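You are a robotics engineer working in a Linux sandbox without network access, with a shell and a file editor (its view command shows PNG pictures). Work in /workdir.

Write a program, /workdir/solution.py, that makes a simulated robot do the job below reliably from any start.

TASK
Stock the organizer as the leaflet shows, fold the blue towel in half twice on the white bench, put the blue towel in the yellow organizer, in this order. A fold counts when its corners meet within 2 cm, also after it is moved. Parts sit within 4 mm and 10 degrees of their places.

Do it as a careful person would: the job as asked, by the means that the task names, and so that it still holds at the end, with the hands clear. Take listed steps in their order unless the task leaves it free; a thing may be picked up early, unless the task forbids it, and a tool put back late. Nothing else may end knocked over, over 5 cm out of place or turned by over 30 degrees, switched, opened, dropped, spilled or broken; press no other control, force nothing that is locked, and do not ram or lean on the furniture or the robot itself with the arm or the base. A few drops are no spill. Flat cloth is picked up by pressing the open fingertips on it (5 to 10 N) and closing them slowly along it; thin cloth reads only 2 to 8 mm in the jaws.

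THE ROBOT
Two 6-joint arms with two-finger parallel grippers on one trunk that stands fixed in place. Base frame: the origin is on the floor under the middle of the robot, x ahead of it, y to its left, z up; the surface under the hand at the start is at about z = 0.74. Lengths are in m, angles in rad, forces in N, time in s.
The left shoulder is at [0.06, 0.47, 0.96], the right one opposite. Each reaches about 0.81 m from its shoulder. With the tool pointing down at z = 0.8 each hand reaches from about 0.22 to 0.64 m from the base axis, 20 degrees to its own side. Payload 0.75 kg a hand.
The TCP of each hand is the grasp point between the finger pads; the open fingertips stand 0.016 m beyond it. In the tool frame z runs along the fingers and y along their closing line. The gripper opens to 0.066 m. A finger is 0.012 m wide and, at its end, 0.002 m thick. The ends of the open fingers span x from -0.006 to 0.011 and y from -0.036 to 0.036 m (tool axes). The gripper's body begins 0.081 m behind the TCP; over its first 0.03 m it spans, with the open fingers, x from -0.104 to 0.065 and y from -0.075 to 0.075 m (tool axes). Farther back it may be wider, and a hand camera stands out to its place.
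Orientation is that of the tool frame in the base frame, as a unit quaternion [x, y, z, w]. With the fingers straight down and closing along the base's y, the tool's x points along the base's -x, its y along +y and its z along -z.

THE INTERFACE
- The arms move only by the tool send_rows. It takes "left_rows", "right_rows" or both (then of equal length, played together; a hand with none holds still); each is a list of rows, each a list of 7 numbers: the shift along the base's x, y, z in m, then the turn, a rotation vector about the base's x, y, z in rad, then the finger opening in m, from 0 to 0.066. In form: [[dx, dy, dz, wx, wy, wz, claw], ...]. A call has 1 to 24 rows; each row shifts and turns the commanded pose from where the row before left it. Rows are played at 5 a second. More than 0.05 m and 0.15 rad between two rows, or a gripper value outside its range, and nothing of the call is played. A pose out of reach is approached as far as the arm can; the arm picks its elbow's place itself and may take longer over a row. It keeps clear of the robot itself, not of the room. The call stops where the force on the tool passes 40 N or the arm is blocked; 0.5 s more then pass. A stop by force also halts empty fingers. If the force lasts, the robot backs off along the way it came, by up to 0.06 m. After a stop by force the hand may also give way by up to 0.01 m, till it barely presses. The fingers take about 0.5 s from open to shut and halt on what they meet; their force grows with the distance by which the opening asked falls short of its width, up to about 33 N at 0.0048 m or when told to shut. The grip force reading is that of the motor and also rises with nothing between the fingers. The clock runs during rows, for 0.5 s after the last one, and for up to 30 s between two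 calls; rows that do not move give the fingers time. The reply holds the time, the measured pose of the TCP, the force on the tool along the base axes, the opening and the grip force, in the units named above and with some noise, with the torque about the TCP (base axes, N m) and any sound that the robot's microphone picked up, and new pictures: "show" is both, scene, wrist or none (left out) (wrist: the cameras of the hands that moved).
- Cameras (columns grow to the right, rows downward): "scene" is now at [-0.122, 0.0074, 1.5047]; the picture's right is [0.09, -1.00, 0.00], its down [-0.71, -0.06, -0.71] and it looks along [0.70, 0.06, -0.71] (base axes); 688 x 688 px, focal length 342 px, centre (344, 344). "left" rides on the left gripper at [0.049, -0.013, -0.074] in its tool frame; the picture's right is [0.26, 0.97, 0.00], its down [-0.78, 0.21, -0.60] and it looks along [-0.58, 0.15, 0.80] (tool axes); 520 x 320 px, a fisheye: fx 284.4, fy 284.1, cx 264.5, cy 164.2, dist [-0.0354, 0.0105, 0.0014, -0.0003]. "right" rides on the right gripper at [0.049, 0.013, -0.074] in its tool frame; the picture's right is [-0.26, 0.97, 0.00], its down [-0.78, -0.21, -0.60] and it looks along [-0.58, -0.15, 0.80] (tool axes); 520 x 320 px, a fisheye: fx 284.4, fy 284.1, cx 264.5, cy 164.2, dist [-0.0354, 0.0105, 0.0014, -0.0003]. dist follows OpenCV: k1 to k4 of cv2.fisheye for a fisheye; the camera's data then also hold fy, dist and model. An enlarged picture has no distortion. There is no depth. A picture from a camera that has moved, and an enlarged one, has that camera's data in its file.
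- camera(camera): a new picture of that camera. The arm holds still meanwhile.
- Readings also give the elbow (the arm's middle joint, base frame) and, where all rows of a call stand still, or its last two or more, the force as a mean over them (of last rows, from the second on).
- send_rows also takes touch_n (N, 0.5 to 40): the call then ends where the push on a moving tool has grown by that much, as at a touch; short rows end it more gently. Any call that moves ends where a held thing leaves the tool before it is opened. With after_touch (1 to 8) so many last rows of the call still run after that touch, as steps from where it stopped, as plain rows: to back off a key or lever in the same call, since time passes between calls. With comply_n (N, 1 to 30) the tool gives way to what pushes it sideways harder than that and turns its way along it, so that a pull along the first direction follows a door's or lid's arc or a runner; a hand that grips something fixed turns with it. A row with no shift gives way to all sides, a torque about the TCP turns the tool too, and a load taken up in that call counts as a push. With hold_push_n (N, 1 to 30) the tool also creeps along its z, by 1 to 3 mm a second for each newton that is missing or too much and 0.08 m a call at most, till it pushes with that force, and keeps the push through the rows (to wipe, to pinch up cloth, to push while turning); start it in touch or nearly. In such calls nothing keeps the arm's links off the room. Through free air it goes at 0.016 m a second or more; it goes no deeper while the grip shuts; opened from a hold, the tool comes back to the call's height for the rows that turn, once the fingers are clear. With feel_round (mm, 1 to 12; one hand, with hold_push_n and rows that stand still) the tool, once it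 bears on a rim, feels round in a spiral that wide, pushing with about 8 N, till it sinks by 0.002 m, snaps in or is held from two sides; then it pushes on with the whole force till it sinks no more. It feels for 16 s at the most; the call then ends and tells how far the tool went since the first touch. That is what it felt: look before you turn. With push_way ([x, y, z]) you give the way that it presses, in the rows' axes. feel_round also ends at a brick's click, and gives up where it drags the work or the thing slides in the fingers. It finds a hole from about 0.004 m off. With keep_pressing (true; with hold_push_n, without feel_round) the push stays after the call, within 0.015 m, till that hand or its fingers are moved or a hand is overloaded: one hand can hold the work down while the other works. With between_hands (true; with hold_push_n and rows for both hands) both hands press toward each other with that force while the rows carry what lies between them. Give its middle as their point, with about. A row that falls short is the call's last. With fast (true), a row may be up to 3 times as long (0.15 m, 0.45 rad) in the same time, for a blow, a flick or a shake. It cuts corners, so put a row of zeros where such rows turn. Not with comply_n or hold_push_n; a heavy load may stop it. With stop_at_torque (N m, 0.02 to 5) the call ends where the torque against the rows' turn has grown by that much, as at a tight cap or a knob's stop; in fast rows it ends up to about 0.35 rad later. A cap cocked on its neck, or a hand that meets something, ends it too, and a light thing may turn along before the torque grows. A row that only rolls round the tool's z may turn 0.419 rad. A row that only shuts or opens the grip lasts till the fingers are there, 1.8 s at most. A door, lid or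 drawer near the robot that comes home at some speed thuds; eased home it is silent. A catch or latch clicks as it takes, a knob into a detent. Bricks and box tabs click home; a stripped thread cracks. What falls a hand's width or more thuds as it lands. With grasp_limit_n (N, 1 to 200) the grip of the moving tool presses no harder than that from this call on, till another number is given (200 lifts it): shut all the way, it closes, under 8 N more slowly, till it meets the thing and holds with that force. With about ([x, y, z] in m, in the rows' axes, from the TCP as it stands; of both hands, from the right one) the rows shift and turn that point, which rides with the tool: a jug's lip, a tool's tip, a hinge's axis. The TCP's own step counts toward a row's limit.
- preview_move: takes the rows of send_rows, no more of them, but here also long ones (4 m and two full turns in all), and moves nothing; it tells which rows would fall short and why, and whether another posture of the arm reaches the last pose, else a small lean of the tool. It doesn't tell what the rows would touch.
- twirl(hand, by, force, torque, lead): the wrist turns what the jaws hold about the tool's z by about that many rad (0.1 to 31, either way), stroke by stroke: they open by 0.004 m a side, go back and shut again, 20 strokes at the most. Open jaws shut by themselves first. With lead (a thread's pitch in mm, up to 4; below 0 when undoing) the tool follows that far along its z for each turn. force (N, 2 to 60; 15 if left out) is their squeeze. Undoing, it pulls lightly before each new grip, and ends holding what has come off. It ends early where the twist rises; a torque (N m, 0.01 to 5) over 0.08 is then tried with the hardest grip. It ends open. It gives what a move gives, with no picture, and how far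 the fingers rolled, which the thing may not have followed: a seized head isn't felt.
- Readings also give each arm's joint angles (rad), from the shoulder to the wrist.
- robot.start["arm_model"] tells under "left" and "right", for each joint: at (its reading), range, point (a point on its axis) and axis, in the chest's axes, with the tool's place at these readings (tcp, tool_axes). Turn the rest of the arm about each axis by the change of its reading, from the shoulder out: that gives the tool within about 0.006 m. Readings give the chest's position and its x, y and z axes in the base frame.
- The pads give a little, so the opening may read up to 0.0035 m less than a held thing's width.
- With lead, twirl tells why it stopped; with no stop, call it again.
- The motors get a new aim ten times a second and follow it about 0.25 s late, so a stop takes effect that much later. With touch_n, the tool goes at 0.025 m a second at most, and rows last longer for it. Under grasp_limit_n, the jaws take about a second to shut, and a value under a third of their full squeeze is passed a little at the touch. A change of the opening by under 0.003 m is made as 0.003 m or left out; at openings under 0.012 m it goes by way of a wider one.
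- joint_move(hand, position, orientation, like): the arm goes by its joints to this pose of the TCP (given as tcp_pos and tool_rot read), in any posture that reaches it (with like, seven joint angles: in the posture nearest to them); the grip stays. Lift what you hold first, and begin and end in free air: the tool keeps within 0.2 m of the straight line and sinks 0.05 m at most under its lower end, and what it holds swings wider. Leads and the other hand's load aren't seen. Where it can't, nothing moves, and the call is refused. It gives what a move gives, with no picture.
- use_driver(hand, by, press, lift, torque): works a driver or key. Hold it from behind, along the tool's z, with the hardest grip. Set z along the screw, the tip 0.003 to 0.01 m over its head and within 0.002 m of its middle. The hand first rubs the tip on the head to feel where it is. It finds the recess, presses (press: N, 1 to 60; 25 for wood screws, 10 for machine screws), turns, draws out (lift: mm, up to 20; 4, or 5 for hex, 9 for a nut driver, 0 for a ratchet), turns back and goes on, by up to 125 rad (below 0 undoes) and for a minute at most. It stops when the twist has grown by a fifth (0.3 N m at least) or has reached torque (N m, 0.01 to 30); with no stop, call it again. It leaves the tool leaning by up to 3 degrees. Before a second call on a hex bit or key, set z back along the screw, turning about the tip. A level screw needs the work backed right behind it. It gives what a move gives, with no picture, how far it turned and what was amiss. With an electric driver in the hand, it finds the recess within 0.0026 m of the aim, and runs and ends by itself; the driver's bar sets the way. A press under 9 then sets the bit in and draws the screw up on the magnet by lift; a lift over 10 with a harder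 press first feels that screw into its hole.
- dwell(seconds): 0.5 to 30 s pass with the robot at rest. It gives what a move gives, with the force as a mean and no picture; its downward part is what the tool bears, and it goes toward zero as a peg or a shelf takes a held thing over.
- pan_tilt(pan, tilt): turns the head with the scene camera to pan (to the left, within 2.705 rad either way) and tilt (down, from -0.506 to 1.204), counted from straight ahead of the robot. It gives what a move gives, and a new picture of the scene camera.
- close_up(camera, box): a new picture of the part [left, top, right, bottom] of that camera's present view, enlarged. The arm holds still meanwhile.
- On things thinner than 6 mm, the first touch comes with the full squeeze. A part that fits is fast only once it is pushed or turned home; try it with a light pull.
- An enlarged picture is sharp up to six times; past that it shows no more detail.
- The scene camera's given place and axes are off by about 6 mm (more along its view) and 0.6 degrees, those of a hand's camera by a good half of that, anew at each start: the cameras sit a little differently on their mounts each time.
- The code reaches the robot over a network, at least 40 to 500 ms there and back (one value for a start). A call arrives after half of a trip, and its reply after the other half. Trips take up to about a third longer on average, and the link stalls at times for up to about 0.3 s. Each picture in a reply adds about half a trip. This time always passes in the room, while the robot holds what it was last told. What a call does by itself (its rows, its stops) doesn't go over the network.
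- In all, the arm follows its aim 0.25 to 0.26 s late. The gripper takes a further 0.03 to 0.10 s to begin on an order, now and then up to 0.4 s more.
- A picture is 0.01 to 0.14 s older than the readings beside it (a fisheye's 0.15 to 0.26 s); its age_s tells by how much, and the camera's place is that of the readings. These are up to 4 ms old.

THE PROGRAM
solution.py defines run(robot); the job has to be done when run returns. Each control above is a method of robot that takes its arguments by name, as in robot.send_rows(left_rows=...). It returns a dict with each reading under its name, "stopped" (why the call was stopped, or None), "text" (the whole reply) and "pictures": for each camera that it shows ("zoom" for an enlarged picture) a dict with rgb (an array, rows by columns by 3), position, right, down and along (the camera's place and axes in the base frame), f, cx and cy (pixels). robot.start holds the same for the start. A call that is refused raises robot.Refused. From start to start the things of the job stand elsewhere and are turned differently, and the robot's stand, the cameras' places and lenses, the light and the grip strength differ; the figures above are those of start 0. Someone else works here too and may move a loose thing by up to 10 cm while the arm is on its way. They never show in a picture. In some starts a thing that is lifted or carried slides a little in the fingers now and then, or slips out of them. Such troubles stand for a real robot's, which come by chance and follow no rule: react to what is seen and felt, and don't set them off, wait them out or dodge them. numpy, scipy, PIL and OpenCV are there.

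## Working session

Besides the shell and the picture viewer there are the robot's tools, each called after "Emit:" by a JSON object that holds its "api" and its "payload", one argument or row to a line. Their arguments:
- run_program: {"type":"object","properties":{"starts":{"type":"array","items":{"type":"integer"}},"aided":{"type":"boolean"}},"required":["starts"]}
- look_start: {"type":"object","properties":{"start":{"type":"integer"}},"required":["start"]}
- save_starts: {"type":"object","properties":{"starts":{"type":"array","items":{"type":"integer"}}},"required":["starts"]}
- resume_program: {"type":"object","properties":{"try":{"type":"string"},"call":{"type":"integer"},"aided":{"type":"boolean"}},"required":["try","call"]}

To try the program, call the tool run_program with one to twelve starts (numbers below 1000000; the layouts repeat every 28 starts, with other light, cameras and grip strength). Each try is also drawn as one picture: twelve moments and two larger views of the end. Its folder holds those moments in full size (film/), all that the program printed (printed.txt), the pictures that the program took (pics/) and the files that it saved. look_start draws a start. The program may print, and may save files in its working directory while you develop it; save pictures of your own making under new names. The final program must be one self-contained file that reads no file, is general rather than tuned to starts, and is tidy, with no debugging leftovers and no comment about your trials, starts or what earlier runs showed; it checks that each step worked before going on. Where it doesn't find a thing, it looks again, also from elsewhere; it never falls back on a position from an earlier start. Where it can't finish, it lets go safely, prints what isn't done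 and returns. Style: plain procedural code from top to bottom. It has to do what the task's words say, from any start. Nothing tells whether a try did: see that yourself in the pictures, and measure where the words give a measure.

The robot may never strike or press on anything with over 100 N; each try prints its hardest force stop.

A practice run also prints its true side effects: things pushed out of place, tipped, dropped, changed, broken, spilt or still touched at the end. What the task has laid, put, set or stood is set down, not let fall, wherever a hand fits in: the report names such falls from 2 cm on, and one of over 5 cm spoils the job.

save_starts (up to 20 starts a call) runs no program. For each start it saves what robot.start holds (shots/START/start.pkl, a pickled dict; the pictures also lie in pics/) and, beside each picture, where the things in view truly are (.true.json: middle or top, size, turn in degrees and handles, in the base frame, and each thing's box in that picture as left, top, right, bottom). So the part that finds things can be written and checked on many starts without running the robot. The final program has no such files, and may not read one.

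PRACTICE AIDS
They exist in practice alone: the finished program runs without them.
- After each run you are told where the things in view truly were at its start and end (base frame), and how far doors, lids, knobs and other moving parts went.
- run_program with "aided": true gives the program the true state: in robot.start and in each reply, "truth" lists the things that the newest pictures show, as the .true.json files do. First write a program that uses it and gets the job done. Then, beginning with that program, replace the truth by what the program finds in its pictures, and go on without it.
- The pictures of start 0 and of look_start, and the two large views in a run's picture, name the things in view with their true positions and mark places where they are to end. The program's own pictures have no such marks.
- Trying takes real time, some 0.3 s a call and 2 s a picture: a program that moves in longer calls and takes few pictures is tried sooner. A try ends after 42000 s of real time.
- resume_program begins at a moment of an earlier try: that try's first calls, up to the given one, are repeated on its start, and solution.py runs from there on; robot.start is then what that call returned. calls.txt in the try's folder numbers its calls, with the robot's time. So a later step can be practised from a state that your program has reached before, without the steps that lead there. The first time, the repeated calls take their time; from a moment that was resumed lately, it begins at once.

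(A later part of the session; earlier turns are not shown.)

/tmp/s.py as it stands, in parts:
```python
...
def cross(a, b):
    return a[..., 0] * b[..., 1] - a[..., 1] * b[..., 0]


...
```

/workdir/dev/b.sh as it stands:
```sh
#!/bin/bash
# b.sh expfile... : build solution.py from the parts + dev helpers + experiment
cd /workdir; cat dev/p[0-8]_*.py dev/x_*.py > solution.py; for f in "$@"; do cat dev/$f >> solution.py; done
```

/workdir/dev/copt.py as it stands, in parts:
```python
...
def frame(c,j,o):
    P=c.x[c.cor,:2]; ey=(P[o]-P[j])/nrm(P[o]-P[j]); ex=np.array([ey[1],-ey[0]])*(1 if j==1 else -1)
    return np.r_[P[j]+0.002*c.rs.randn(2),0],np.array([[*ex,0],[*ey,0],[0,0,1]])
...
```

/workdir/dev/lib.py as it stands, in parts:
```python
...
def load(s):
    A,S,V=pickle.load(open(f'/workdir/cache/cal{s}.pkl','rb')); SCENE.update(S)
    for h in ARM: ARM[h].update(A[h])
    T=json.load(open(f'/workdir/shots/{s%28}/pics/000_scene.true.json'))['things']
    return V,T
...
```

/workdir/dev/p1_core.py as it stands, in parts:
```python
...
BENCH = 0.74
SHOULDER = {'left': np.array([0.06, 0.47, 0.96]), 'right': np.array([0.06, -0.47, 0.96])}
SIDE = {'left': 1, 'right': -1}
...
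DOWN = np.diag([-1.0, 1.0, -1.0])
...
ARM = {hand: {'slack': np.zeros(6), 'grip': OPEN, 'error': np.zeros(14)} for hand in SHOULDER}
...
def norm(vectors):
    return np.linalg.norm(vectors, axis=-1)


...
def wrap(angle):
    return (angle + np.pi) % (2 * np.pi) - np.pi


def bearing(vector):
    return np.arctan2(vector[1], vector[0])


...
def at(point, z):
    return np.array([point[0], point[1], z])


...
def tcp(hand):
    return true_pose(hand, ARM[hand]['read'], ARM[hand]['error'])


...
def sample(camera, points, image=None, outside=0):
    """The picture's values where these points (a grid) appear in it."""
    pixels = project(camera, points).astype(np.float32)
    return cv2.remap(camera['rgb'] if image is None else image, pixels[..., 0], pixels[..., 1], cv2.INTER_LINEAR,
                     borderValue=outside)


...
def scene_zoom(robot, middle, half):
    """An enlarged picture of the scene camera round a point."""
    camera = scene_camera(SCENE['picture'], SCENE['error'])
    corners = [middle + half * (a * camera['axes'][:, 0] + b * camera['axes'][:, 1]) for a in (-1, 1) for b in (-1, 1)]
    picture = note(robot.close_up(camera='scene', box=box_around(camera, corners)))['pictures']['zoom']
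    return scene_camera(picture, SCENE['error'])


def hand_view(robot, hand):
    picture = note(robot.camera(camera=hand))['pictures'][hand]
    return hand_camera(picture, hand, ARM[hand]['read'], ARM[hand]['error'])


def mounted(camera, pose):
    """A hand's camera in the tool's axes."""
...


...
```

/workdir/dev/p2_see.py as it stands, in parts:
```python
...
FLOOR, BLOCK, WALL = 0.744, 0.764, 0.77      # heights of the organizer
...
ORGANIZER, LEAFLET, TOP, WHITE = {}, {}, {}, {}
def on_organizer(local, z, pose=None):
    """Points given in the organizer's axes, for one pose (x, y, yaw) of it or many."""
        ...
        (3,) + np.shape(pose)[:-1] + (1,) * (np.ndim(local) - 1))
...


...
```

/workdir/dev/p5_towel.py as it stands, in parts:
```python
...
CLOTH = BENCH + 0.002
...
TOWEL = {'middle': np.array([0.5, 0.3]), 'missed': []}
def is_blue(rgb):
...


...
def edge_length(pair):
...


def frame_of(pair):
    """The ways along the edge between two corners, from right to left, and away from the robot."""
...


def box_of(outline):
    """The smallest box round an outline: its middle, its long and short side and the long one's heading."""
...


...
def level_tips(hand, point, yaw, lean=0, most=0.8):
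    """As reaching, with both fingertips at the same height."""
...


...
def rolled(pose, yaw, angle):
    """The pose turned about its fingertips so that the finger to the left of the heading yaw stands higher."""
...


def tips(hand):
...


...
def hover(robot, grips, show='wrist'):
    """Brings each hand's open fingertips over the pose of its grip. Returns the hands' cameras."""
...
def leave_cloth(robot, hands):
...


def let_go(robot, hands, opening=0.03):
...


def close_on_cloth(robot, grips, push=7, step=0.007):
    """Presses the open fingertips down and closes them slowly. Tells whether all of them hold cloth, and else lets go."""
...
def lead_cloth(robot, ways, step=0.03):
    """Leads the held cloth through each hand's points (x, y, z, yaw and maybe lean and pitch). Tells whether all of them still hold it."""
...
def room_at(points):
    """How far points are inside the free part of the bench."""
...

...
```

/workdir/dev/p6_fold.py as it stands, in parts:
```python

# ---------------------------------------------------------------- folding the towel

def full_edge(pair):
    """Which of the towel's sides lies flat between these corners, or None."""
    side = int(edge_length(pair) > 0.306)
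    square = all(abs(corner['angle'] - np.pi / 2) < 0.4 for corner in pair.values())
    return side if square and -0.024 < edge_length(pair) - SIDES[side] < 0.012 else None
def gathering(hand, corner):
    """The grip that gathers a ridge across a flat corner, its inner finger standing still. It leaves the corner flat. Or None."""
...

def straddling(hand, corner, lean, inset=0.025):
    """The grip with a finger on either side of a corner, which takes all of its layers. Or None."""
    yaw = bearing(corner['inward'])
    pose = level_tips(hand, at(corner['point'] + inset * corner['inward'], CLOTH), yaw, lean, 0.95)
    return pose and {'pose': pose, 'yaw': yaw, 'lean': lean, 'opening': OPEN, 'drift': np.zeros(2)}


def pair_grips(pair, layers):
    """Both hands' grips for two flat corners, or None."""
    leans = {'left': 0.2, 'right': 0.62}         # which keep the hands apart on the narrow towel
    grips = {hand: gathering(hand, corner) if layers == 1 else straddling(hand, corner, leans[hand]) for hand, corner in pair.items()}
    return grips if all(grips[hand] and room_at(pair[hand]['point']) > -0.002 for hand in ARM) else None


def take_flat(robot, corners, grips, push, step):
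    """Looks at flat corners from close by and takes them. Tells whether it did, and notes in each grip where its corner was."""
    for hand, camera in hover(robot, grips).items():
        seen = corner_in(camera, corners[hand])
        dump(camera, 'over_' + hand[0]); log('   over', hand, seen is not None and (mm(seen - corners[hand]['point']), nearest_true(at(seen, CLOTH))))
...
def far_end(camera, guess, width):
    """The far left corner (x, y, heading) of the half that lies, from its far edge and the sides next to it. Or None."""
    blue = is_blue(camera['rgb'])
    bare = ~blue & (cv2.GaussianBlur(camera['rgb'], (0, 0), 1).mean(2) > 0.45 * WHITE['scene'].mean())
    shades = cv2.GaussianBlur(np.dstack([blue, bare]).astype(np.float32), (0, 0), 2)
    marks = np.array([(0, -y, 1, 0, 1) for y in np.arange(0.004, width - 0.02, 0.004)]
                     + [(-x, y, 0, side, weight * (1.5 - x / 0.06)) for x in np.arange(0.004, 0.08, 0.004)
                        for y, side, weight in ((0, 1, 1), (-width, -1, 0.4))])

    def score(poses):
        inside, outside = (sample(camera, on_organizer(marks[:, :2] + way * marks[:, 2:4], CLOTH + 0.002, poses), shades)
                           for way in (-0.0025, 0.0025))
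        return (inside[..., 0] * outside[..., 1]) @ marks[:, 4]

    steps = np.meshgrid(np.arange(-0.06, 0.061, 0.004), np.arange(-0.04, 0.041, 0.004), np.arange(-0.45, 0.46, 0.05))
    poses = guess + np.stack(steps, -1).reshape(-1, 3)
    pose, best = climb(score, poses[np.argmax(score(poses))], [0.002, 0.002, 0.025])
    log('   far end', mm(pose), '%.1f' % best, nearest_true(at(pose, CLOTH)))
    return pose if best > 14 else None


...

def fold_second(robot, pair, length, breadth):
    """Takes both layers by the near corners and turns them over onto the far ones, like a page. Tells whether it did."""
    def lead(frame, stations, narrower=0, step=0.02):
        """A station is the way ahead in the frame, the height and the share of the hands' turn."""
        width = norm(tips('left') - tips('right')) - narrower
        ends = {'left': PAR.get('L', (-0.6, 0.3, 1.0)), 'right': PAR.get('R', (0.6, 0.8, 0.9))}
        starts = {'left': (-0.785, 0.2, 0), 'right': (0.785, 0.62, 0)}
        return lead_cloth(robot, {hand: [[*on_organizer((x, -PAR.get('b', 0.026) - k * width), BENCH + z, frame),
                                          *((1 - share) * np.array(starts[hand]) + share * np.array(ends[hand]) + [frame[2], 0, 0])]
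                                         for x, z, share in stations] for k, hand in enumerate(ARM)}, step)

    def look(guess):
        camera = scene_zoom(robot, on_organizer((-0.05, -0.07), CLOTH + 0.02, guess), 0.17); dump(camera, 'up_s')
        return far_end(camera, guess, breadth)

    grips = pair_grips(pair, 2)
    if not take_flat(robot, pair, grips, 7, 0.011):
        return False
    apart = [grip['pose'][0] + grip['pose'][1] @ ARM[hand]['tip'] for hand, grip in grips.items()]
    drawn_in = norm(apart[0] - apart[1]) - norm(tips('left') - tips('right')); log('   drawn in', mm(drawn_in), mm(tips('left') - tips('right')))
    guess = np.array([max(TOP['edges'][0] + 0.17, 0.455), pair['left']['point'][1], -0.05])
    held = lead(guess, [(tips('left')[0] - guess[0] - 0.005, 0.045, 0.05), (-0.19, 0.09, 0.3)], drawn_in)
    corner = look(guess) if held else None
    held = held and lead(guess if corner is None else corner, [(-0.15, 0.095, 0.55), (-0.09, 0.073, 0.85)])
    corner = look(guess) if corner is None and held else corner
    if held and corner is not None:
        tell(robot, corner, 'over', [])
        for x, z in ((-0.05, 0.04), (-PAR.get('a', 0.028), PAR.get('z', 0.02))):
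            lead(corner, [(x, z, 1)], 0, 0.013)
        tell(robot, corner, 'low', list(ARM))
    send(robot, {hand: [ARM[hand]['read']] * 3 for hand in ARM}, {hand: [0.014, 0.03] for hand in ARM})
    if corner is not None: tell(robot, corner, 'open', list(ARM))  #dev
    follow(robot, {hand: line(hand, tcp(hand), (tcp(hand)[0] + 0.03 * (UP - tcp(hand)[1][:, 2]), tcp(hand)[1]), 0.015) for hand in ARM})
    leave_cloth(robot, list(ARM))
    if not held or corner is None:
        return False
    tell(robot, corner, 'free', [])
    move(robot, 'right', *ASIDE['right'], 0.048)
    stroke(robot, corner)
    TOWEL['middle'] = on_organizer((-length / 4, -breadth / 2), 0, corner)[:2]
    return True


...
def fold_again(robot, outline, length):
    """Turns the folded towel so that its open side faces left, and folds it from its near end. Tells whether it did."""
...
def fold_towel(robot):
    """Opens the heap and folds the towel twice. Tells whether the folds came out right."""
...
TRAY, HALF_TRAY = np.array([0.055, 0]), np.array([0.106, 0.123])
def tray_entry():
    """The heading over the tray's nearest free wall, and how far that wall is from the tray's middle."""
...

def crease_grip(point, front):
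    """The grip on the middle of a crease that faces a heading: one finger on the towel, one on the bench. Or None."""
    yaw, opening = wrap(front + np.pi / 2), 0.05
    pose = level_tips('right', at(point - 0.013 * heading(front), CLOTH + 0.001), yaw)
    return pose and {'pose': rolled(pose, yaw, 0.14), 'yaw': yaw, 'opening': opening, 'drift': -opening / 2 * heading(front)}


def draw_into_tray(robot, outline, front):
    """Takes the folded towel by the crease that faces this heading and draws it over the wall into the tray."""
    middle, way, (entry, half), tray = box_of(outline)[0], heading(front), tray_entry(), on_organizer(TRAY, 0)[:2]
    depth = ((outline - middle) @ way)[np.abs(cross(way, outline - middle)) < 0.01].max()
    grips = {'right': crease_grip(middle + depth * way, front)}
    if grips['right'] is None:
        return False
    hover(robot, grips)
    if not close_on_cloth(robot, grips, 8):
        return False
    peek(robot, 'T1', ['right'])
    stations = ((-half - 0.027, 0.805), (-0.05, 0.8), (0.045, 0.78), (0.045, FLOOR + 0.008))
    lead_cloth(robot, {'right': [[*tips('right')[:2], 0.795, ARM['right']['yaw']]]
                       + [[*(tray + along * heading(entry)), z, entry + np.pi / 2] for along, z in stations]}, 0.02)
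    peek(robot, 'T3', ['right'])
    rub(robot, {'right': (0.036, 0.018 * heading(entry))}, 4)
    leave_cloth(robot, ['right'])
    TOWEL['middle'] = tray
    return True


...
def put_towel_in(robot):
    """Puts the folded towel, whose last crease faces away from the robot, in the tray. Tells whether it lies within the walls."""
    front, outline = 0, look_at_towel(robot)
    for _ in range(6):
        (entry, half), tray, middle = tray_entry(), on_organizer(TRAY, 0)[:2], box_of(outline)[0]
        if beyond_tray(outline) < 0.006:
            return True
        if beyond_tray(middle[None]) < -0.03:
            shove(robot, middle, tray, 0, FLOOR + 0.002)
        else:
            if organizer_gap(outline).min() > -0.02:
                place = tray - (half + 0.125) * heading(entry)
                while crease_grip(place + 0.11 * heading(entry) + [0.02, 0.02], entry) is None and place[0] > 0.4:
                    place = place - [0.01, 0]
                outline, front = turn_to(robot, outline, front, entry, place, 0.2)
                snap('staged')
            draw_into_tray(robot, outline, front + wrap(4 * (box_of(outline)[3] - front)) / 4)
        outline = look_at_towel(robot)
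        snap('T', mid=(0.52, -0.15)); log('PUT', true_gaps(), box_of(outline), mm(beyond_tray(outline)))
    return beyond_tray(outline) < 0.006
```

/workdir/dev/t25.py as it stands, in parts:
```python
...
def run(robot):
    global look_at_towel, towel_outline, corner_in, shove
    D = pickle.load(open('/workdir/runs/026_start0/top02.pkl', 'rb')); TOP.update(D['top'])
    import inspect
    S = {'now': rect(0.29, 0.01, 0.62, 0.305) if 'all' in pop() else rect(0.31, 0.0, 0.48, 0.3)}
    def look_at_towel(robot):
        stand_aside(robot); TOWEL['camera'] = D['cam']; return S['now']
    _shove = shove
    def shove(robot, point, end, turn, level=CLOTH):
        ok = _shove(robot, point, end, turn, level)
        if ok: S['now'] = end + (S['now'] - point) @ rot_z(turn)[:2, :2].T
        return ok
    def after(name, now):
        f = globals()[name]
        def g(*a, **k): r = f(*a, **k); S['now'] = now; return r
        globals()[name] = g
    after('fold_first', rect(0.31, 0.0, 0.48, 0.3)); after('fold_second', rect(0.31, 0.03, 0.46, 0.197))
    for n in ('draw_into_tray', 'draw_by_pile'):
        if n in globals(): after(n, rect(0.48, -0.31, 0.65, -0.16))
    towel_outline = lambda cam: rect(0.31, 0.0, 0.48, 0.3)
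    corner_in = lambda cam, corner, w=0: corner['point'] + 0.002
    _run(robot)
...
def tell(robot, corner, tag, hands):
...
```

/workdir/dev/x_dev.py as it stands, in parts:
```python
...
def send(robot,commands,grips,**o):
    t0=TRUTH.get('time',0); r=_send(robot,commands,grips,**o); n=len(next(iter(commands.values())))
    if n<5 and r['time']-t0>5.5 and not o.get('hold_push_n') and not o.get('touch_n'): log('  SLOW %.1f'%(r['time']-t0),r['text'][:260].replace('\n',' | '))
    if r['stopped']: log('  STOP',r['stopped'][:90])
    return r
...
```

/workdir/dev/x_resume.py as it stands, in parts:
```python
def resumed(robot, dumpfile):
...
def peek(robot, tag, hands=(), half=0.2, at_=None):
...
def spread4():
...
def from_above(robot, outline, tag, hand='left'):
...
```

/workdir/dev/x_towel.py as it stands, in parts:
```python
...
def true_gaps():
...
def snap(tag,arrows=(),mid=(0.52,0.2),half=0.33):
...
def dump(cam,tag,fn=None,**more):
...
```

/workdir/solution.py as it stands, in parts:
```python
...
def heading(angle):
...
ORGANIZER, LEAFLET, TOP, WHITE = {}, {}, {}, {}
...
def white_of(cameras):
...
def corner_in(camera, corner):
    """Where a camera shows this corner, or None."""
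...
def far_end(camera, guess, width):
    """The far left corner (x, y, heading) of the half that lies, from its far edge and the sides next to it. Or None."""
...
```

View /workdir/view/a.png

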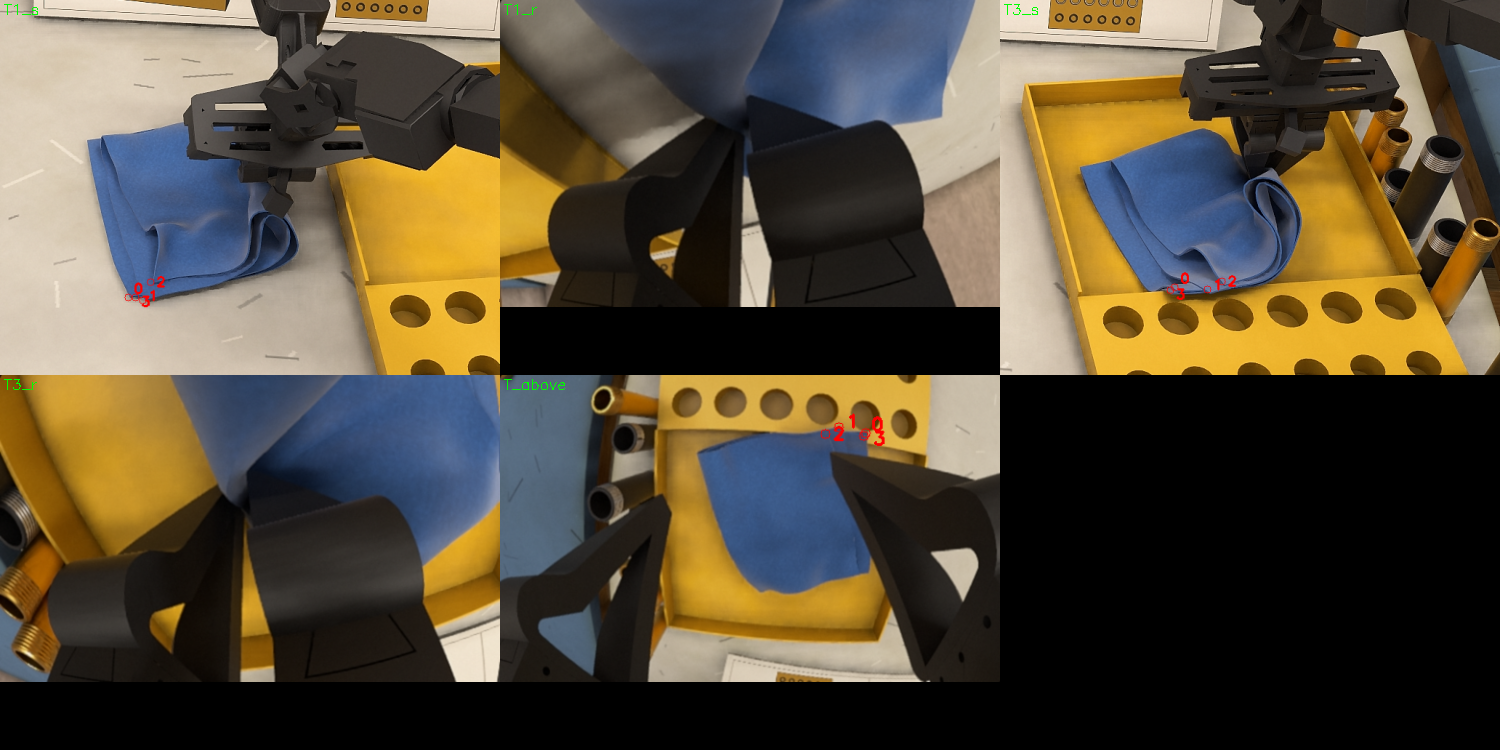

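```bash
cd /workdir; cat dev/x_towel.py | cut -c1-220; cat dev/lib.py | head -20; awk '/^def fold_corner/,/^def lay_rest/' dev/p5_towel.py
```

```text
def mm(v, d=0): return ((np.asarray(v) * 1e3).round(d) if d else (np.asarray(v) * 1e3).round().astype(int)).ravel().tolist()
OFFS = []
def tc(): return corners() + (at(np.median(OFFS, 0), 0) if OFFS else 0)
def learn_offset(outline):
    C = outline_corners(outline)
    for p in corners():
        c = min(C, key=lambda c: norm(c['point'] - p[:2]))
        if p[2] < 0.7425 and abs(c['angle'] - 1.57) < 0.3 and norm(c['point'] - p[:2]) < 0.018: OFFS.append(c['point'] - 0.001 * c['inward'] - p[:2])
def nearest_true(p):
    if 'blue towel' not in TRUTH: return ''
    k = np.argmin(norm(tc() - p)); return 'c%d%s' % (k, str(mm(tc()[k] - p)).replace(' ', ''))
def true_gaps():
    if 'blue towel' not in TRUTH: return ''
    T = tc(); return ' '.join('%d-%d%s' % (j, i, str(mm(T[j] - T[i])).replace(' ', '')) for i in range(4) for j in range(4) if (T[i][2], i) < (T[j][2], j) and norm(T[i] - T[j]) < 0.07)
def snap(tag,arrows=(),mid=(0.52,0.2),half=0.33):
    cam=TOWEL['camera']; g=level_grid(mid,half,0.001,0.743); im=sample(cam,g)[::-1,::-1,::-1].copy()
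    px=lambda q:(int((mid[1]+half-q[1])*1e3),int((mid[0]+half-q[0])*1e3)); T=TRUTH.get('blue towel')
    for k,p in enumerate(tc() if T else []):
        u=px(on_level(cam['pos'],unit(p-cam['pos']),0.743))
        cv2.circle(im,u,3,(0,0,255),1); cv2.putText(im,'%d:%d'%(k,round((p[2]-0.74)*1e3)),(u[0]+5,u[1]),0,0.7,(0,0,255),2)
    for a,b in arrows: cv2.arrowedLine(im,px(a),px(b),(0,160,0),2,tipLength=0.08)
    cv2.putText(im,'s%d.%d %s'%(start_no(),SHOT[0],tag),(5,36),0,1.2,(0,100,0),3)
    cv2.imwrite('top%02d.png'%SHOT[0],im); dump(cam,tag,'top%02d.pkl'%SHOT[0]); SHOT[0]+=1
    log('TOP',SHOT[0]-1,tag,T and T['lies_open'],T and mm(tc()))
def dump(cam,tag,fn=None,**more):
    if fn is None: fn='w%03d_%s.pkl'%(KEPT[0],tag); KEPT[0]+=1
    T=TRUTH.get('blue towel')
    pickle.dump(dict(more,cam=cam,tag=tag,truth=T,tc=T and tc(),top=dict(TOP,towel=None),org=dict(ORGANIZER),leaf=dict(LEAFLET),pose={h:tcp(h) for h in ARM},tips={h:tips(h) for h in ARM if 'tip' in ARM[h]}),open(fn,'wb')
def wide(robot, tag, z=0.9):
    cam = scene_zoom(robot, at(fold_corner() + [0.07, 0.16], z), 0.25); dump(cam, tag); log('  ', tag, mm(tc()) if 'blue towel' in TRUTH else '', [ARM[h]['width'] for h in ARM], true_gaps())
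import sys,pickle,glob,json
exec(open('/workdir/dev/p1_core.py').read()); exec(open('/workdir/dev/p2_see.py').read()); exec(open('/workdir/dev/p3_stock.py').read())
np.set_printoptions(precision=4,suppress=True,linewidth=200)
def load(s):
    A,S,V=pickle.load(open(f'/workdir/cache/cal{s}.pkl','rb')); SCENE.update(S)
    for h in ARM: ARM[h].update(A[h])
    T=json.load(open(f'/workdir/shots/{s%28}/pics/000_scene.true.json'))['things']
    return V,T
def sheet(ims,cols,fn='/workdir/view/a.png'):
    h=max(i.shape[0] for i in ims); w=max(i.shape[1] for i in ims)
    ims=[cv2.copyMakeBorder(np.ascontiguousarray(i),0,h-i.shape[0],0,w-i.shape[1],0) for i in ims]; ims+=[ims[0]*0]*(-len(ims)%cols)
    cv2.imwrite(fn,np.vstack([np.hstack(ims[i:i+cols]) for i in range(0,len(ims),cols)])[...,::-1])

def mm(v): return (np.asarray(v) * 1e3).round().astype(int).ravel().tolist()
def fold_corner():
    """Where the towel's near right corner is to lie for folding."""
    x = max(TOP['edges'][0] + 0.035, 0.275)
    return np.array([x, max(organizer_corners()[:, 1].max() + 0.04, np.interp(x, [0.29, 0.39], [0.01, -0.04]))])


def hang_out(robot, hand):
    """Lifts the towel by the one hand that holds it till it hangs free, and draws it out on the bench."""
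    (x, y), start, yaw = fold_corner(), tips(hand)[:2], wrap(ARM[hand]['yaw'])
    first, last = ((x + 0.1, y + 0.05), (x + 0.12, y + 0.42)) if hand == 'left' else ((x + 0.04, y + 0.17), (x + 0.16, y + 0.06))
    first, last, ARM[hand]['yaw'] = np.array(first), np.array(last), yaw
    end = -0.5 * SIDE[hand] + np.clip(yaw + 0.5 * SIDE[hand], -1.2, 1.2)
    ARM[hand]['lean'] = 0
    lead_cloth(robot, {hand: [[*start, max(tips(hand)[2], BENCH + 0.12), yaw], [*first, BENCH + 0.45, end]]}, 0.04)
    robot.dwell(seconds=1)
    lead_cloth(robot, {hand: [[*(first + share * (last - first)), BENCH + z, end]
                              for share, z in ((0.12, 0.39), (0.45, 0.24), (0.85, 0.08), (1, 0.02))]})
    smooth_out(robot, [hand])
    TOWEL['middle'] = (first + last) / 2


def shake_out(robot, outline):
    """Hangs a tangled towel from one point, which leaves a true corner lying free at its other end."""
    corners = sorted(worth_trying(outline), key=lambda corner: -corner['quality'])
    corner = next((corner for corner in corners if corner['quality'] > 0.2 and can_take('left', corner, 0)), None)
    if corner is not None and take_corner(robot, 'left', corner, 0):
        return hang_out(robot, 'left')
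    inside = outline[::10] + 0.03 * unit(centre_of(outline) - outline[::10])
    for hand in ARM:
        for point in inside[np.argsort(-room_at(inside))]:
            yaw = bearing(point - SHOULDER[hand][:2])
            pose = level_tips(hand, at(point, CLOTH + 0.003), yaw)
            if pose is not None and room_at(point) > 0.02 and all(norm(point - missed) > 0.03 for missed in TOWEL['missed']):
                grips, ARM[hand]['inner'] = {hand: {'pose': pose, 'yaw': yaw, 'opening': OPEN, 'drift': (0, 0)}}, 0
                hover(robot, grips)
                TOWEL['missed'].append(point)
                return close_on_cloth(robot, grips, step=0.013) and hang_out(robot, hand)
    raise GiveUp('the towel lies out of reach')


def turn_for(pair):
    return wrap(np.pi / 2 - bearing(pair['left']['point'] - pair['right']['point']))


def best_pair(outline):
    """The two corners, one for each hand, that most likely are the ends of one edge. Returns that likelihood too."""
    corners, best = worth_trying(outline), (0, None)
    for pair in ({'right': right, 'left': left} for right in corners for left in corners if left is not right):
        edge, turn = bearing(pair['left']['point'] - pair['right']['point']), turn_for(pair)
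        angles = np.array([wrap(edge - bearing(pair['right']['inward'])), wrap(bearing(pair['left']['inward']) - edge - np.pi)])
        square = np.exp(-np.sum(((angles * np.sign(angles.sum()) - np.pi / 4) / 0.55) ** 2))
        score = (np.sqrt(pair['left']['quality'] * pair['right']['quality']) * (0.25 + 0.75 * square) * (1 - 0.1 * abs(turn))
                 * ramp(edge_length(pair), 0.18, 0.27) * ramp(edge_length(pair), 0.36, 0.34))
        if score > best[0] and abs(turn) < 1.9 and all(can_take(hand, pair[hand], turn) for hand in ARM):
            best = (score, pair)
    return best


def lead_edge(robot, stations, width, y, step=0.03):
    """Carries the edge held by both hands through stations (x, z over the bench), square to the robot, so wide and about y."""
    edge = tips('left') - tips('right')
    start = np.r_[(tips('left') + tips('right')) / 2, norm(edge), wrap(bearing(edge) - np.pi / 2)]
    goals = np.array([[x, y, BENCH + z, width, 0] for x, z in stations])
    states = np.vstack([np.linspace(start, goals[0], 7)[1:], goals[1:]])
    return lead_cloth(robot, {hand: [[*(state[:2] + SIDE[hand] * state[3] / 2 * heading(state[4] + np.pi / 2)), state[2],
                                      ARM[hand]['yaw'] + state[4] - start[4]] for state in states] for hand in ARM}, step)


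def hang_and_lay(robot, width, length, y, slope=0.57):
    """Lifts the held edge till the towel hangs free, so long, and lays its lower half down, sinking at that slope
    at first, so that its end trails. Returns the corners that lie, or None."""
    x = fold_corner()[0]
    start = max(x - 0.07, 0.215)
    lead_cloth(robot, {hand: [[*tips(hand)[:2], BENCH + 0.08, ARM[hand]['yaw']]] for hand in ARM})
    if not all(map(holds_cloth, ARM)) or not lead_edge(robot, [(start + 0.04, length + 0.04)], width, y, 0.04):
        return None
    robot.dwell(seconds=1)
    peek(robot, 'hang', at_=np.array([x, y, 0.88]), half=0.24)
    stations = [(start, length + 0.014), (start + 0.06 / slope, length - 0.046)]
    last = [stations[1][0] + 0.08, min(length - 0.125, 0.14)]
    for _ in range(3):
        if not lead_edge(robot, stations + [last], width, y):
            return None
        camera = scene_zoom(robot, np.array([x + 0.06, y, CLOTH]), 0.24)
        outline = towel_outline(camera)
        if outline is None:
            return None
        lying = near_corners(outline)
        short = x - min(corner['point'][0] for corner in lying.values())
        dump(camera, 'half'); log('   lying', mm(x), *[(mm(c['point']), '%.0f' % np.degrees(c['angle']), mm(c['straight']), nearest_true(at(c['point'], CLOTH))) for c in lying.values()], mm(edge_length(lying)), true_gaps())
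        if short < 0.01 or last[0] > 0.58:
            break
        last[0], stations = min(last[0] + short + 0.005, 0.59), []
    TOWEL['middle'] = np.array([x + 0.12, y])
    return lying


def lay_rest(robot, lying):
```

```bash
cd /workdir; cat > dev/v30.py <<'EOF'
import sys; sys.argv=sys.argv
exec(open('/workdir/solution.py').read().split("\nimport pickle, os")[0]); import pickle,glob
def mm(v): return (np.asarray(v)*1e3).round().astype(int).ravel().tolist()
OUT=[]
def log(*a): OUT.append(a)
def nearest_true(p): return ''
A,S,V=pickle.load(open('/workdir/cache/cal0.pkl','rb')); WHITE.update(scene=white_of(S['bench']), left=white_of(V['left']), right=white_of(V['right']))
for r in ('049','050','051'):
    for tag in ('up_s','over_s','low_s'):
        D=pickle.load(open(glob.glob(f'/workdir/runs/{r}_start0/w*_{tag}.pkl')[0],'rb')); T=D['tc'][[0,3]]
        far_end(D['cam'],np.array([0.51,0.19,-0.05]),0.164); print(r,tag,OUT[-1][1:3],mm(T[:,:2]))
    D=pickle.load(open(glob.glob(f'/workdir/runs/{r}_start0/w*_low_l.pkl')[0],'rb')); T=D['tc'][[0,3]]
    s=corner_in(D['cam'],{'point':T[0,:2]+[0.006,0],'inward':-heading(np.pi/4-0.08)}); print('   wrist',s is not None and mm(s),mm(T[:,:2]),mm(D['tips']['left']))
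EOF
python3 dev/v30.py
```

```text
049 up_s ([506, 196, -6], '17.2') [499, 197, 502, 192]
049 over_s ([504, 218, -9], '27.2') [497, 198, 500, 192]
049 low_s ([507, 207, -9], '30.4') [497, 199, 500, 194]
   wrist [499, 192] [497, 199, 500, 194] [472, 176, 757]
050 up_s ([525, 194, -31], '45.6') [518, 197, 516, 198]
050 over_s ([526, 213, -44], '27.1') [517, 197, 515, 198]
050 low_s ([527, 200, -38], '32.9') [520, 197, 518, 197]
   wrist [522, 192] [520, 197, 518, 197] [493, 173, 759]
051 up_s ([514, 170, -163], '21.9') [509, 171, 504, 174]
051 over_s ([514, 169, -163], '24.6') [509, 171, 504, 174]
051 low_s ([515, 175, -153], '30.3') [506, 173, 504, 177]
   wrist [507, 170] [507, 174, 504, 178] [472, 155, 760]
```

```bash
cd /workdir; python3 - <<'EOF'
import re
s=open('dev/p6_fold.py').read()
def cut(name, new):
    global s
    m=re.search(r'^def %s\(.*?(?=^def |^# ----|\Z)'%name, s, re.S|re.M); s=s[:m.start()]+new+s[m.end():]
cut('straddling','''def curling(hand, point, inward, bite, roll, lean=0):
    """The grip on an edge with one finger resting on the towel and the other coming up to it along the bench. Or None."""
    side, opening = np.sign(cross(point - SHOULDER[hand][:2], inward)), bite + 0.014
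    yaw = bearing(inward) - side * np.pi / 2
    pose = level_tips(hand, at(point + (bite - opening / 2) * inward, CLOTH + 0.001), yaw, lean, 0.95)
    return pose and {'pose': rolled(pose, yaw, side * roll), 'yaw': yaw, 'lean': lean, 'opening': opening, 'drift': opening / 2 * inward}


''')
cut('pair_grips','''def pair_grips(pair, layers):
    """Both hands' grips for two flat corners, or None."""
    along, ahead = frame_of(pair)
    leans = {'left': np.interp(edge_length(pair), [0.14, 0.17], [0.33, 0.15]), 'right': 0.72}    # which keep the hands apart
    grips = {hand: gathering(hand, corner) if layers == 1
             else curling(hand, corner['point'] - SIDE[hand] * INSET * along, ahead, 0.036, PAR.get('roll', 0.055), leans[hand])
             for hand, corner in pair.items()}
    return grips if all(grips[hand] and room_at(pair[hand]['point']) > 0.012 * layers - 0.014 for hand in ARM) else None


''')
cut('stroke','')
cut('fold_second','''def fold_second(robot, pair, length, breadth):
    """Takes both layers by their near end and turns them over onto the far end, like a page. Tells whether it did."""
    def lead(frame, stations, step=0.02):
        """A station is the way ahead in the frame, the height and the hands' pitch."""
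        width = norm(tips('left') - tips('right'))
        return lead_cloth(robot, {hand: [[*on_organizer((x, -INSET - k * width), BENCH + z, frame), frame[2] - SIDE[hand] * np.pi / 2,
                                          ARM[hand]['lean'], pitch] for x, z, pitch in stations] for k, hand in enumerate(ARM)}, step)

    if not take_flat(robot, pair, pair_grips(pair, 2), PAR.get('push', 10), 0.006):
        return False
    back = length - 0.055
    guess = np.array([max(TOP['edges'][0] + length / 2 + 0.015, 0.25 + back), tips('left')[1] + INSET, -0.03])
    held = lead(guess, [(tips('left')[0] - guess[0] - 0.015, 0.04, -0.1), (-back, 0.085, 0)])
    camera = scene_zoom(robot, on_organizer((-0.05, -0.07), CLOTH + 0.02, guess), 0.17); dump(camera, 'up_s')
    corner = far_end(camera, guess, breadth)
    tell(robot, corner, 'held', ['left'])
    if not held or not lead(corner, [(0.01 - length / 2, 0.088, 0.1), (-0.09, 0.06, 0.25), (-0.055, 0.035, 0.3)]):
        lead(guess, [(-back, 0.08, 0), (-back, 0.02, 0)])
        let_go(robot, list(ARM), 0.05)
        return False
    camera = hand_view(robot, 'left'); dump(camera, 'near_l')
    seen = corner_in(camera, {'point': corner[:2], 'inward': -heading(corner[2] + np.pi / 4)})
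    log('   corner', seen is not None and (mm(seen - corner[:2]), nearest_true(at(seen, CLOTH))))
    corner[:2] = corner[:2] if seen is None else seen
    for x, z in ((-0.036, 0.024), (-PAR.get('a', 0.027), 0.016)):
        lead(corner, [(x, z, 0.3)], 0.013)
    tell(robot, corner, 'low', ['left'])
    shift = at(0.012 * heading(corner[2]), 0.004)
    send(robot, {hand: [(share * shift, DOWN) for share in (0, 0.2, 0.6, 1, 1)] for hand in ARM},
         {hand: [0.012, 0.035, 0.06, 0.06] for hand in ARM})
    lead(corner, [(-0.01, 0.016, 0), (0.03, 0.014, 0)], 0.013)       # the rear fingers sweep the end flat
    tell(robot, corner, 'swept', [])
    leave_cloth(robot, list(ARM))
    TOWEL['middle'] = on_organizer((-length / 4, -breadth / 2), 0, corner)[:2]
    return True


''')
s=s.replace('''    """The far left corner (x, y, heading) of the half that lies, from its far edge and the sides next to it. Or None."""''','''    """The far left corner (x, y, heading) of the half that lies, from its far edge and the sides next to it."""''')
s=s.replace("return pose if best > 14 else None","return pose if best > 10 else guess.copy()")
s=s.replace('''# ---------------------------------------------------------------- folding the towel

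''','''# ---------------------------------------------------------------- folding the towel

INSET = 0.022                # how far from the sides the doubled towel's end is held


''')
cut('crease_grip','''def crease_grip(point, front, bite=0.02):
    return curling('right', point, -heading(front), bite, PAR.get('troll', 0.2))


def edge_in(camera, point, front):
    """How far beyond a point a camera shows the towel's edge that faces this heading. Or None."""
    steps = np.stack(np.meshgrid(np.arange(0.025, -0.025, -0.0005), np.arange(-0.03, 0.03, 0.001)), -1)
    blue = is_blue(sample(camera, on_organizer(steps, CLOTH + 0.005, np.r_[point, front])))
    rows = blue.any(1) & ~blue[:, 0]
    return np.percentile(steps[0, np.argmax(blue[rows], 1), 0], 75) if rows.sum() > 15 else None


''')
cut('draw_into_tray','''def take_crease(robot, outline, front):
    """Takes the folded towel by the very edge of the crease that faces this heading. Tells whether it holds it."""
    middle, way = box_of(outline)[0], heading(front)
    point = middle + ((outline - middle) @ way)[np.abs(cross(way, outline - middle)) < 0.01].max() * way
    for bite in (PAR.get('tbite', 0.02), 0.027):
        grip = crease_grip(point, front, bite)
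        beyond = grip and edge_in(hover(robot, {'right': grip})['right'], point, front)
        log('   crease', beyond)
        point = point + (beyond or 0) * way
        grip = crease_grip(point, front, bite)
        if beyond is not None and grip and close_on_cloth(robot, {'right': grip}, 8, 0.006):
            return True
    return False


def draw_into_tray(robot, depth):
    """Draws the held towel, which is so deep, over the wall into the tray and lets go."""
    (entry, half), tray = tray_entry(), on_organizer(TRAY + [0.006, 0], 0)[:2]
    peek(robot, 'T1', ['right'])
    stations = ((-half - 0.027, 0.8), (-0.05, 0.8), (depth / 2 - 0.01, 0.78), (depth / 2 - 0.01, FLOOR + 0.012))
    lead_cloth(robot, {'right': [[*tips('right')[:2], 0.785, ARM['right']['yaw']]]
                       + [[*(tray + along * heading(entry)), z, entry + np.pi / 2] for along, z in stations]}, 0.02)
    peek(robot, 'T3', ['right'])
    let_go(robot, ['right'], 0.036)
    TOWEL['middle'] = tray


''')
s=s.replace('''    """Puts the folded towel, whose last crease faces away from the robot, in the tray. Tells whether it lies within the walls."""
    front, outline = 0, look_at_towel(robot)''','''    """Puts the folded towel, whose last crease faces the robot, in the tray. Tells whether it lies within the walls."""
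    front, outline = np.pi, look_at_towel(robot)''')
s=s.replace('''            draw_into_tray(robot, outline, front + wrap(4 * (box_of(outline)[3] - front)) / 4)''','''            front += wrap(4 * (box_of(outline)[3] - front)) / 4
            if take_crease(robot, outline, front):
                draw_into_tray(robot, np.ptp(outline @ heading(front)))''')
open('dev/p6_fold.py','w').write(s)
EOF
awk '/^def on_organizer/,/^def in_organizer/' dev/p2_see.py
cat > dev/e27.py <<'EOF'

VAR = ['']; PAR = {}
def pop():
    Q = json.load(open('/workdir/dev/queue.json'))
    if 'mock' not in os.getcwd(): json.dump(Q[1:], open('/workdir/dev/queue.json', 'w'))
    return Q[int(os.environ.get('V', 0))]
def show(robot, tag):
    outline = look_at_towel(robot); snap(tag); log(tag, spread4(), true_gaps(), box_of(outline)); return outline
def finish(robot, outline):
    log('F2', spread4()); from_above(robot, outline, 'F2')
    log('put', put_towel_in(robot), spread4())
    from_above(robot, look_at_towel(robot), 'T', 'right')
    return True
def run(robot):
    v = VAR[0] = pop(); resumed(robot, '026_start0/top02.pkl' if 'all' in v else '026_start0/top03.pkl'); log('VARIANT', v); PAR.update(eval('dict(%s)' % v.split(':')[1]))
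    for h in ARM: ARM[h]['camera'] = mounted(hand_view(robot, h), tcp(h))
    try:
        if 'all' in v: return fold_towel(robot)
        if fold_again(robot, look_at_towel(robot), 0.297): finish(robot, show(robot, 'F2'))
    except GiveUp as e: log('GIVEUP', e)
EOF
sed -i "s/if r\['stopped'\]: log('  STOP',r\['stopped'\]\[:90\])/if r['stopped']: log('  STOP',r['stopped'][11:82],r['left_wrist_force'],r['right_wrist_force'])/" dev/x_dev.py
sed -i "s/    corner_in = lambda cam, corner, w=0: corner\['point'\] + 0.002/&\n    globals()['edge_in'] = lambda *a: 0.002/; s/'draw_into_tray', 'draw_by_pile'/'draw_into_tray',/; s/for n in ('draw_into_tray',):/for n in ('draw_into_tray',):/" dev/t25.py
echo '["all1:"]' > dev/queue.json; dev/b.sh e27.py t25.py; V=0 python3 dev/mock.py 0 2>&1 | tail -5; cut -c1-200 /tmp/mock/999_start0/log.txt | grep -vE "^[0-9]+ +(down|over|TOP|held|again|hang|low1|T1|T3) " | tail -n 42
```

```text
def on_organizer(local, z, pose=None):
    """Points given in the organizer's axes, for one pose (x, y, yaw) of it or many."""
    x, y, yaw = np.moveaxis(np.asarray(ORGANIZER['pose'] if pose is None else pose), -1, 0).reshape(
        (3,) + np.shape(pose)[:-1] + (1,) * (np.ndim(local) - 1))
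    a, b = np.moveaxis(np.asarray(local), -1, 0)
    return np.stack(np.broadcast_arrays(x + a * np.cos(yaw) - b * np.sin(yaw), y + a * np.sin(yaw) + b * np.cos(yaw), z), -1)


def in_organizer(points):
mock ok: calls 82 sim s 132 pics 33
0 VARIANT all1:
4 LOOK area 0.98 [295] ['90', '90'] [[292, 304], [304, 292]] [290, 10] True
14     closed ('left', 0.002, 'c1[77,24,0]') ('right', 0.002, 'c1[73,225,-14]')
22    lying [287] ([310, 300], '90', [292, 160], 'c1[102,-15,22]') ([310, 0], '90', [160, 292], 'c1[102,285,22]') [300] 
26    placed [-6, 2, -2] [-2, 2, 0] c1[70,30,20]
34 FOLD1  (array([0.395, 0.15 ]), 0.30000001192092896, 0.16999998688697815, np.float64(1.5707963267948966)) True
45    shoved left [6, -2, -6] [-8, 11, 1] [-0.4  0.4  0.6]
54   TURNED  (array([0.4551, 0.12  ]), 0.29999998211860657, 0.17000000178813934, np.float64(3.141592653589793))
54       PATHGAP [863, 805, 744, 673, 603, 535, 470, 397, 326, 259, 197, 133, 96, 70, 66, 30, 32] [315, 178, 795] [315, 52, 795]
58       PATHGAP [30, 32] [317, 180, 770] [317, 54, 770]
59       PATHGAP [29, 30, 32] [315, 181, 753] [317, 55, 753]
64       PATHGAP [34, 34] [334, 185, 771] [342, 54, 771]
65     closed ('left', 0.002, 'c1[72,98,-2]') ('right', 0.002, 'c1[68,224,-9]')
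65       PATHGAP [30, 31, 31, 31, 31, 32, 32] [249, 188, 842] [246, 63, 842]
67   POSE held (array([-0.01, -0.15, -0.99]), np.float64(-0.0), array([-0.16,  0.67,  0.79])) (array([ 0.02,  0.66, -0.75]), np.float64(0.0), array([ 0.95,  0.32, -1.23]))
67       PATHGAP [34, 34, 34, 34, 34, 34, 34, 34, 34, 38, 47] [442, 181, 791] [441, 51, 791]
70    corner ([2, 2], 'c2[24,29,-1]')
73   POSE low (array([-0.28, -0.16, -0.95]), np.float64(-0.29), array([-0.29,  1.27,  1.16])) (array([-0.09,  0.83, -0.56]), np.float64(0.09), array([ 1.22,  0.83, -1.68]))
73       low [-27,-22,16] [-25,-155,19] | [-45,157,1] [-82,74,24] [24,29,1] [101,253,1]
77   POSE swept (array([ 0.01, -0.15, -0.99]), np.float64(0.01), array([-0.16,  0.99,  1.15])) (array([ 0.16,  0.83, -0.53]), np.float64(-0.24), array([ 1.36,  0.59, -2.02]))
77       swept [31,-22,15] [31,-154,16] | [-45,157,1] [-82,74,24] [24,29,1] [101,253,1]
82 FOLD2  (array([0.385 , 0.1135]), 0.16699999570846558, 0.15000000596046448, np.float64(1.5707963267948966)) True
82 F2 MAX 257
103    shoved left [3, -5, -5] [6, -9, 5] [-0.4  0.4  0.6]
110   TURNED  (array([0.5281, 0.0114]), 0.16700005531311035, 0.15000000596046448, np.float64(0.1533296688380627))
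114    crease 0.002
120     closed ('right', 0.002, 'c2[-26,278,-33]')
130 PUT  (array([ 0.565, -0.235]), 0.16999998688697815, 0.15000000596046448, np.float64(3.141592653589793)) [-9]
130 put True MAX 257
```

```bash
cd /workdir; python3 - <<'EOF'
s=open('dev/p6_fold.py').read()
s=s.replace("ARM[hand]['lean'], pitch] for x, z, pitch in stations] for k, hand in enumerate(ARM)}, step)","ARM[hand]['lean'], pitch / (1 + k)] for x, z, pitch in stations] for k, hand in enumerate(ARM)}, step)")
open('dev/p6_fold.py','w').write(s)
EOF
echo '["all1:","all2:"]' > dev/queue.json; dev/b.sh e27.py
```

```text
(no output)
```

Emit:
{"api": "resume_program", "payload": {
  "try": "026_start0",
  "call": 61,
  "aided": true
}}

```text
start 0: the program ran to its end; ended at 314 s after 100 calls; force stops 2, the hardest at 40 N; side effects: none; picture: runs/052_start0/film.png
truly, at the start (base frame, m): yellow organizer middle [0.462, 0.026, 0.755], turned -81.0 degrees; brass pipe nipple middle [0.318, -0.196, 0.759], turned -177.0 degrees; brass pipe nipple middle [0.632, -0.241, 0.765], turned 127.0 degrees; brass pipe nipple middle [0.553, -0.187, 0.772], turned 106.0 degrees; brass pipe nipple middle [0.576, -0.286, 0.778], turned -31.0 degrees; brass pipe nipple middle [0.661, -0.173, 0.784], turned -54.0 degrees; brass pipe nipple middle [0.438, -0.279, 0.791], turned -87.0 degrees; black pipe nipple middle [0.552, -0.35, 0.759], turned -84.0 degrees; black pipe nipple middle [0.343, -0.355, 0.765], turned -179.0 degrees; black pipe nipple middle [0.451, -0.177, 0.772], turned -65.0 degrees; black pipe nipple middle [0.296, -0.277, 0.778], turned 66.0 degrees; black pipe nipple middle [0.35, -0.257, 0.784], turned 119.0 degrees; black pipe nipple middle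 [0.504, -0.215, 0.791], turned 176.0 degrees; blue towel middle [0.475, 0.37, 0.755], its own corners [[0.439, 0.372, 0.741], [0.402, 0.289, 0.764], [0.508, 0.244, 0.741], [0.585, 0.468, 0.741]], 36% lying open; white bench top [0.595, 0.215, 0.74], turned -90.0 degrees; yellow organizer top [0.516, 0.034, 0.744], turned -81.0 degrees
truly, at the end (base frame, m): yellow organizer middle [0.509, -0.238, 0.755], turned -81.0 degrees; brass pipe nipple middle [0.318, -0.196, 0.759], turned -177.0 degrees; brass pipe nipple middle [0.654, -0.355, 0.765], turned 128.0 degrees; brass pipe nipple middle [0.58, -0.367, 0.772], turned 111.0 degrees; brass pipe nipple middle [0.601, -0.364, 0.778], turned -8.0 degrees; brass pipe nipple middle [0.694, -0.348, 0.784], turned -63.0 degrees; brass pipe nipple middle [0.456, -0.387, 0.791], turned -92.0 degrees; black pipe nipple middle [0.557, -0.373, 0.759], turned -83.0 degrees; black pipe nipple middle [0.341, -0.359, 0.765], turned 176.0 degrees; black pipe nipple middle [0.485, -0.386, 0.772], turned -69.0 degrees; black pipe nipple middle [0.296, -0.277, 0.778], turned 66.0 degrees; black pipe nipple middle [0.374, -0.403, 0.784], turned 113.0 degrees; black pipe nipple middle [0.532, -0.378, 0.791], turned 171.0 degrees; blue towel middle [0.55, -0.242, 0.749], its own corners [[0.454, -0.201, 0.748], [0.47, -0.2, 0.76], [0.457, -0.205, 0.761], [0.455, -0.203, 0.745]], 26% lying open; white bench top [0.595, 0.215, 0.74], turned -90.0 degrees; yellow organizer top [0.564, -0.229, 0.744], turned -81.0 degrees
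```

```bash
cd /workdir; R=$(ls runs|tail -1); grep -vE "^[0-9]+ +(down|TOP|hang) " runs/$R/log.txt|cut -c1-190; python3 dev/tv.py $R 4 380 0 0 0.19 half low1_s F1 turned low_s F2_above T1_s T_above
```

```text
144 VARIANT all1:
144 LOOK area 0.83 [288] ['96', '91'] [[256, 232], [280, 280]] [282, 25] True
150    over left ([1, 0], 'c0[-3,1,-1]')
150    over right ([4, 5], 'c1[-4,-8,-1]')
157     closed ('left', 0.0022, 'c0[-5,2,-2]') ('right', 0.0022, 'c1[-18,-10,1]')
157    held [-44, 40] [49, 47]
157    held [348, 265, 744, 320, 63, 741, 605, -4, 742, 565, 279, 741] [0.0022, 0.0022] 
168    lying [287] ([275, 298], '92', [280, 124], 'c3[-6,-2,5]') ([274, 8], '100', [172, 280], 'c2[2,-4,-1]') [289] 
169    lying [287] ([275, 297], '93', [280, 124], 'c3[-6,-2,5]') ([274, 8], '100', [148, 280], 'c2[2,-4,-1]') [289] 
171    lying [287] ([275, 298], '93', [280, 112], 'c3[-6,-2,5]') ([276, 8], '99', [148, 280], 'c2[0,-3,-1]') [290] 
174    again left ([-2, 2], 'c3[-3,-4,6]')
174    again right ([2, 1], 'c2[-1,-6,-1]')
177    placed [1, 0, 1] [0, 1, 1] c0[-5,1,-2]
177    low1 [304, 253, 744, 312, 51, 742, 276, 4, 741, 273, 296, 748] [0.0022, 0.0022] 3-0[-31,43,4] 1-2[36,47,1]
186 FOLD1 1-2[29,23,1] 0-3[-1,-2,4] (array([0.3406, 0.1467]), 0.30257898569107056, 0.17314113676548004, np.float64(1.5474566493175512)) True
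198    shoved left [1, -9, -1] [-22, 10, 10] [-13.8   8.9  16.5]
205   TURNED 1-2[19,-30,1] 0-3[-1,1,3] (array([0.457 , 0.1168]), 0.30566123127937317, 0.16835661232471466, np.float64(3.0414801671559704))
212    over left ([-2, 6], 'c2[2,-6,-1]')
212    over right ([5, 7], 'c1[35,124,0]')
220     closed ('left', 0.003, 'c1[-1,-7,4]') ('right', 0.0045, 'c1[11,102,9]')
222    far end [471, 210, 11] 23.7 c3[2,-2,0]
222       held [-222,-14,87] [-227,-125,86] | [0,-1,6] [-224,-22,91] [-223,-7,98] [2,-2,2]
226    corner ([0, -5], 'c3[2,3,0]')
229       low [-28,-22,18] [-27,-131,16] | [3,2,6] [-26,-29,21] [-24,-13,28] [2,3,1]
234       swept [30,-23,15] [31,-138,22] | [2,3,3] [3,-22,11] [8,-1,8] [2,3,1]
241 FOLD2 1-0[1,-25,8] 2-0[6,-4,5] 1-2[-5,-21,3] 0-3[0,0,2] 1-3[1,-25,10] 2-3[6,-4,7] (array([0.4202, 0.1295]), 0.17299997806549072, 0.15233328938484192, np.float64(1.5707963267948966)) True
241 F2 MAX 26
263    shoved left [7, -6, 0] [-8, -26, 2] [-9.8 12.4 18.4]
270   TURNED 1-0[22,12,5] 2-0[0,6,3] 1-2[22,6,2] 0-3[0,1,5] 1-3[22,13,10] 2-3[0,7,8] (array([0.5448, 0.0007]), 0.1823471635580063, 0.15313757956027985, np.float64(0.40002024469340647))
281    shoved left [13, -9, 0] [-59, -30, 46] [-11.2   6.8  19.6]
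286   TURNED 1-0[25,4,6] 2-0[3,7,4] 1-2[22,-3,2] 0-3[0,0,2] 1-3[25,4,8] 2-3[3,7,6] (array([0.528 , 0.0171]), 0.18295058608055115, 0.15130715072155, np.float64(0.05600231627224489))
291    crease -0.002500000000000023
298     closed ('right', 0.0045, 'c1[-69,114,4]')
298    T1 [434, 78, 743, 460, 81, 749, 438, 85, 748, 435, 77, 741] [0.0045] 1-0[26,3,6] 2-0[4,7,5] 1-2[22,-4,1] 0-3[-1,1,2] 1-3[25,4,8] 2-3[3,8,7]
303    T3 [464, -205, 748, 481, -204, 760, 468, -209, 760, 465, -206, 745] [0.004] 1-0[17,1,12] 2-0[4,-4,12] 2-1[-13,-5,0] 0-3[-1,1,3] 1-3[16,2,15] 2-3[3,-3,15]
310 PUT 1-0[16,1,12] 2-0[3,-4,13] 2-1[-13,-5,1] 0-3[-1,2,3] 1-3[15,3,15] 2-3[2,-2,16] (array([ 0.5672, -0.251 ]), 0.17508012056350708, 0.15492627024650574, np.float64(0.299340405078856)) [-1
310 put True MAX 21
```

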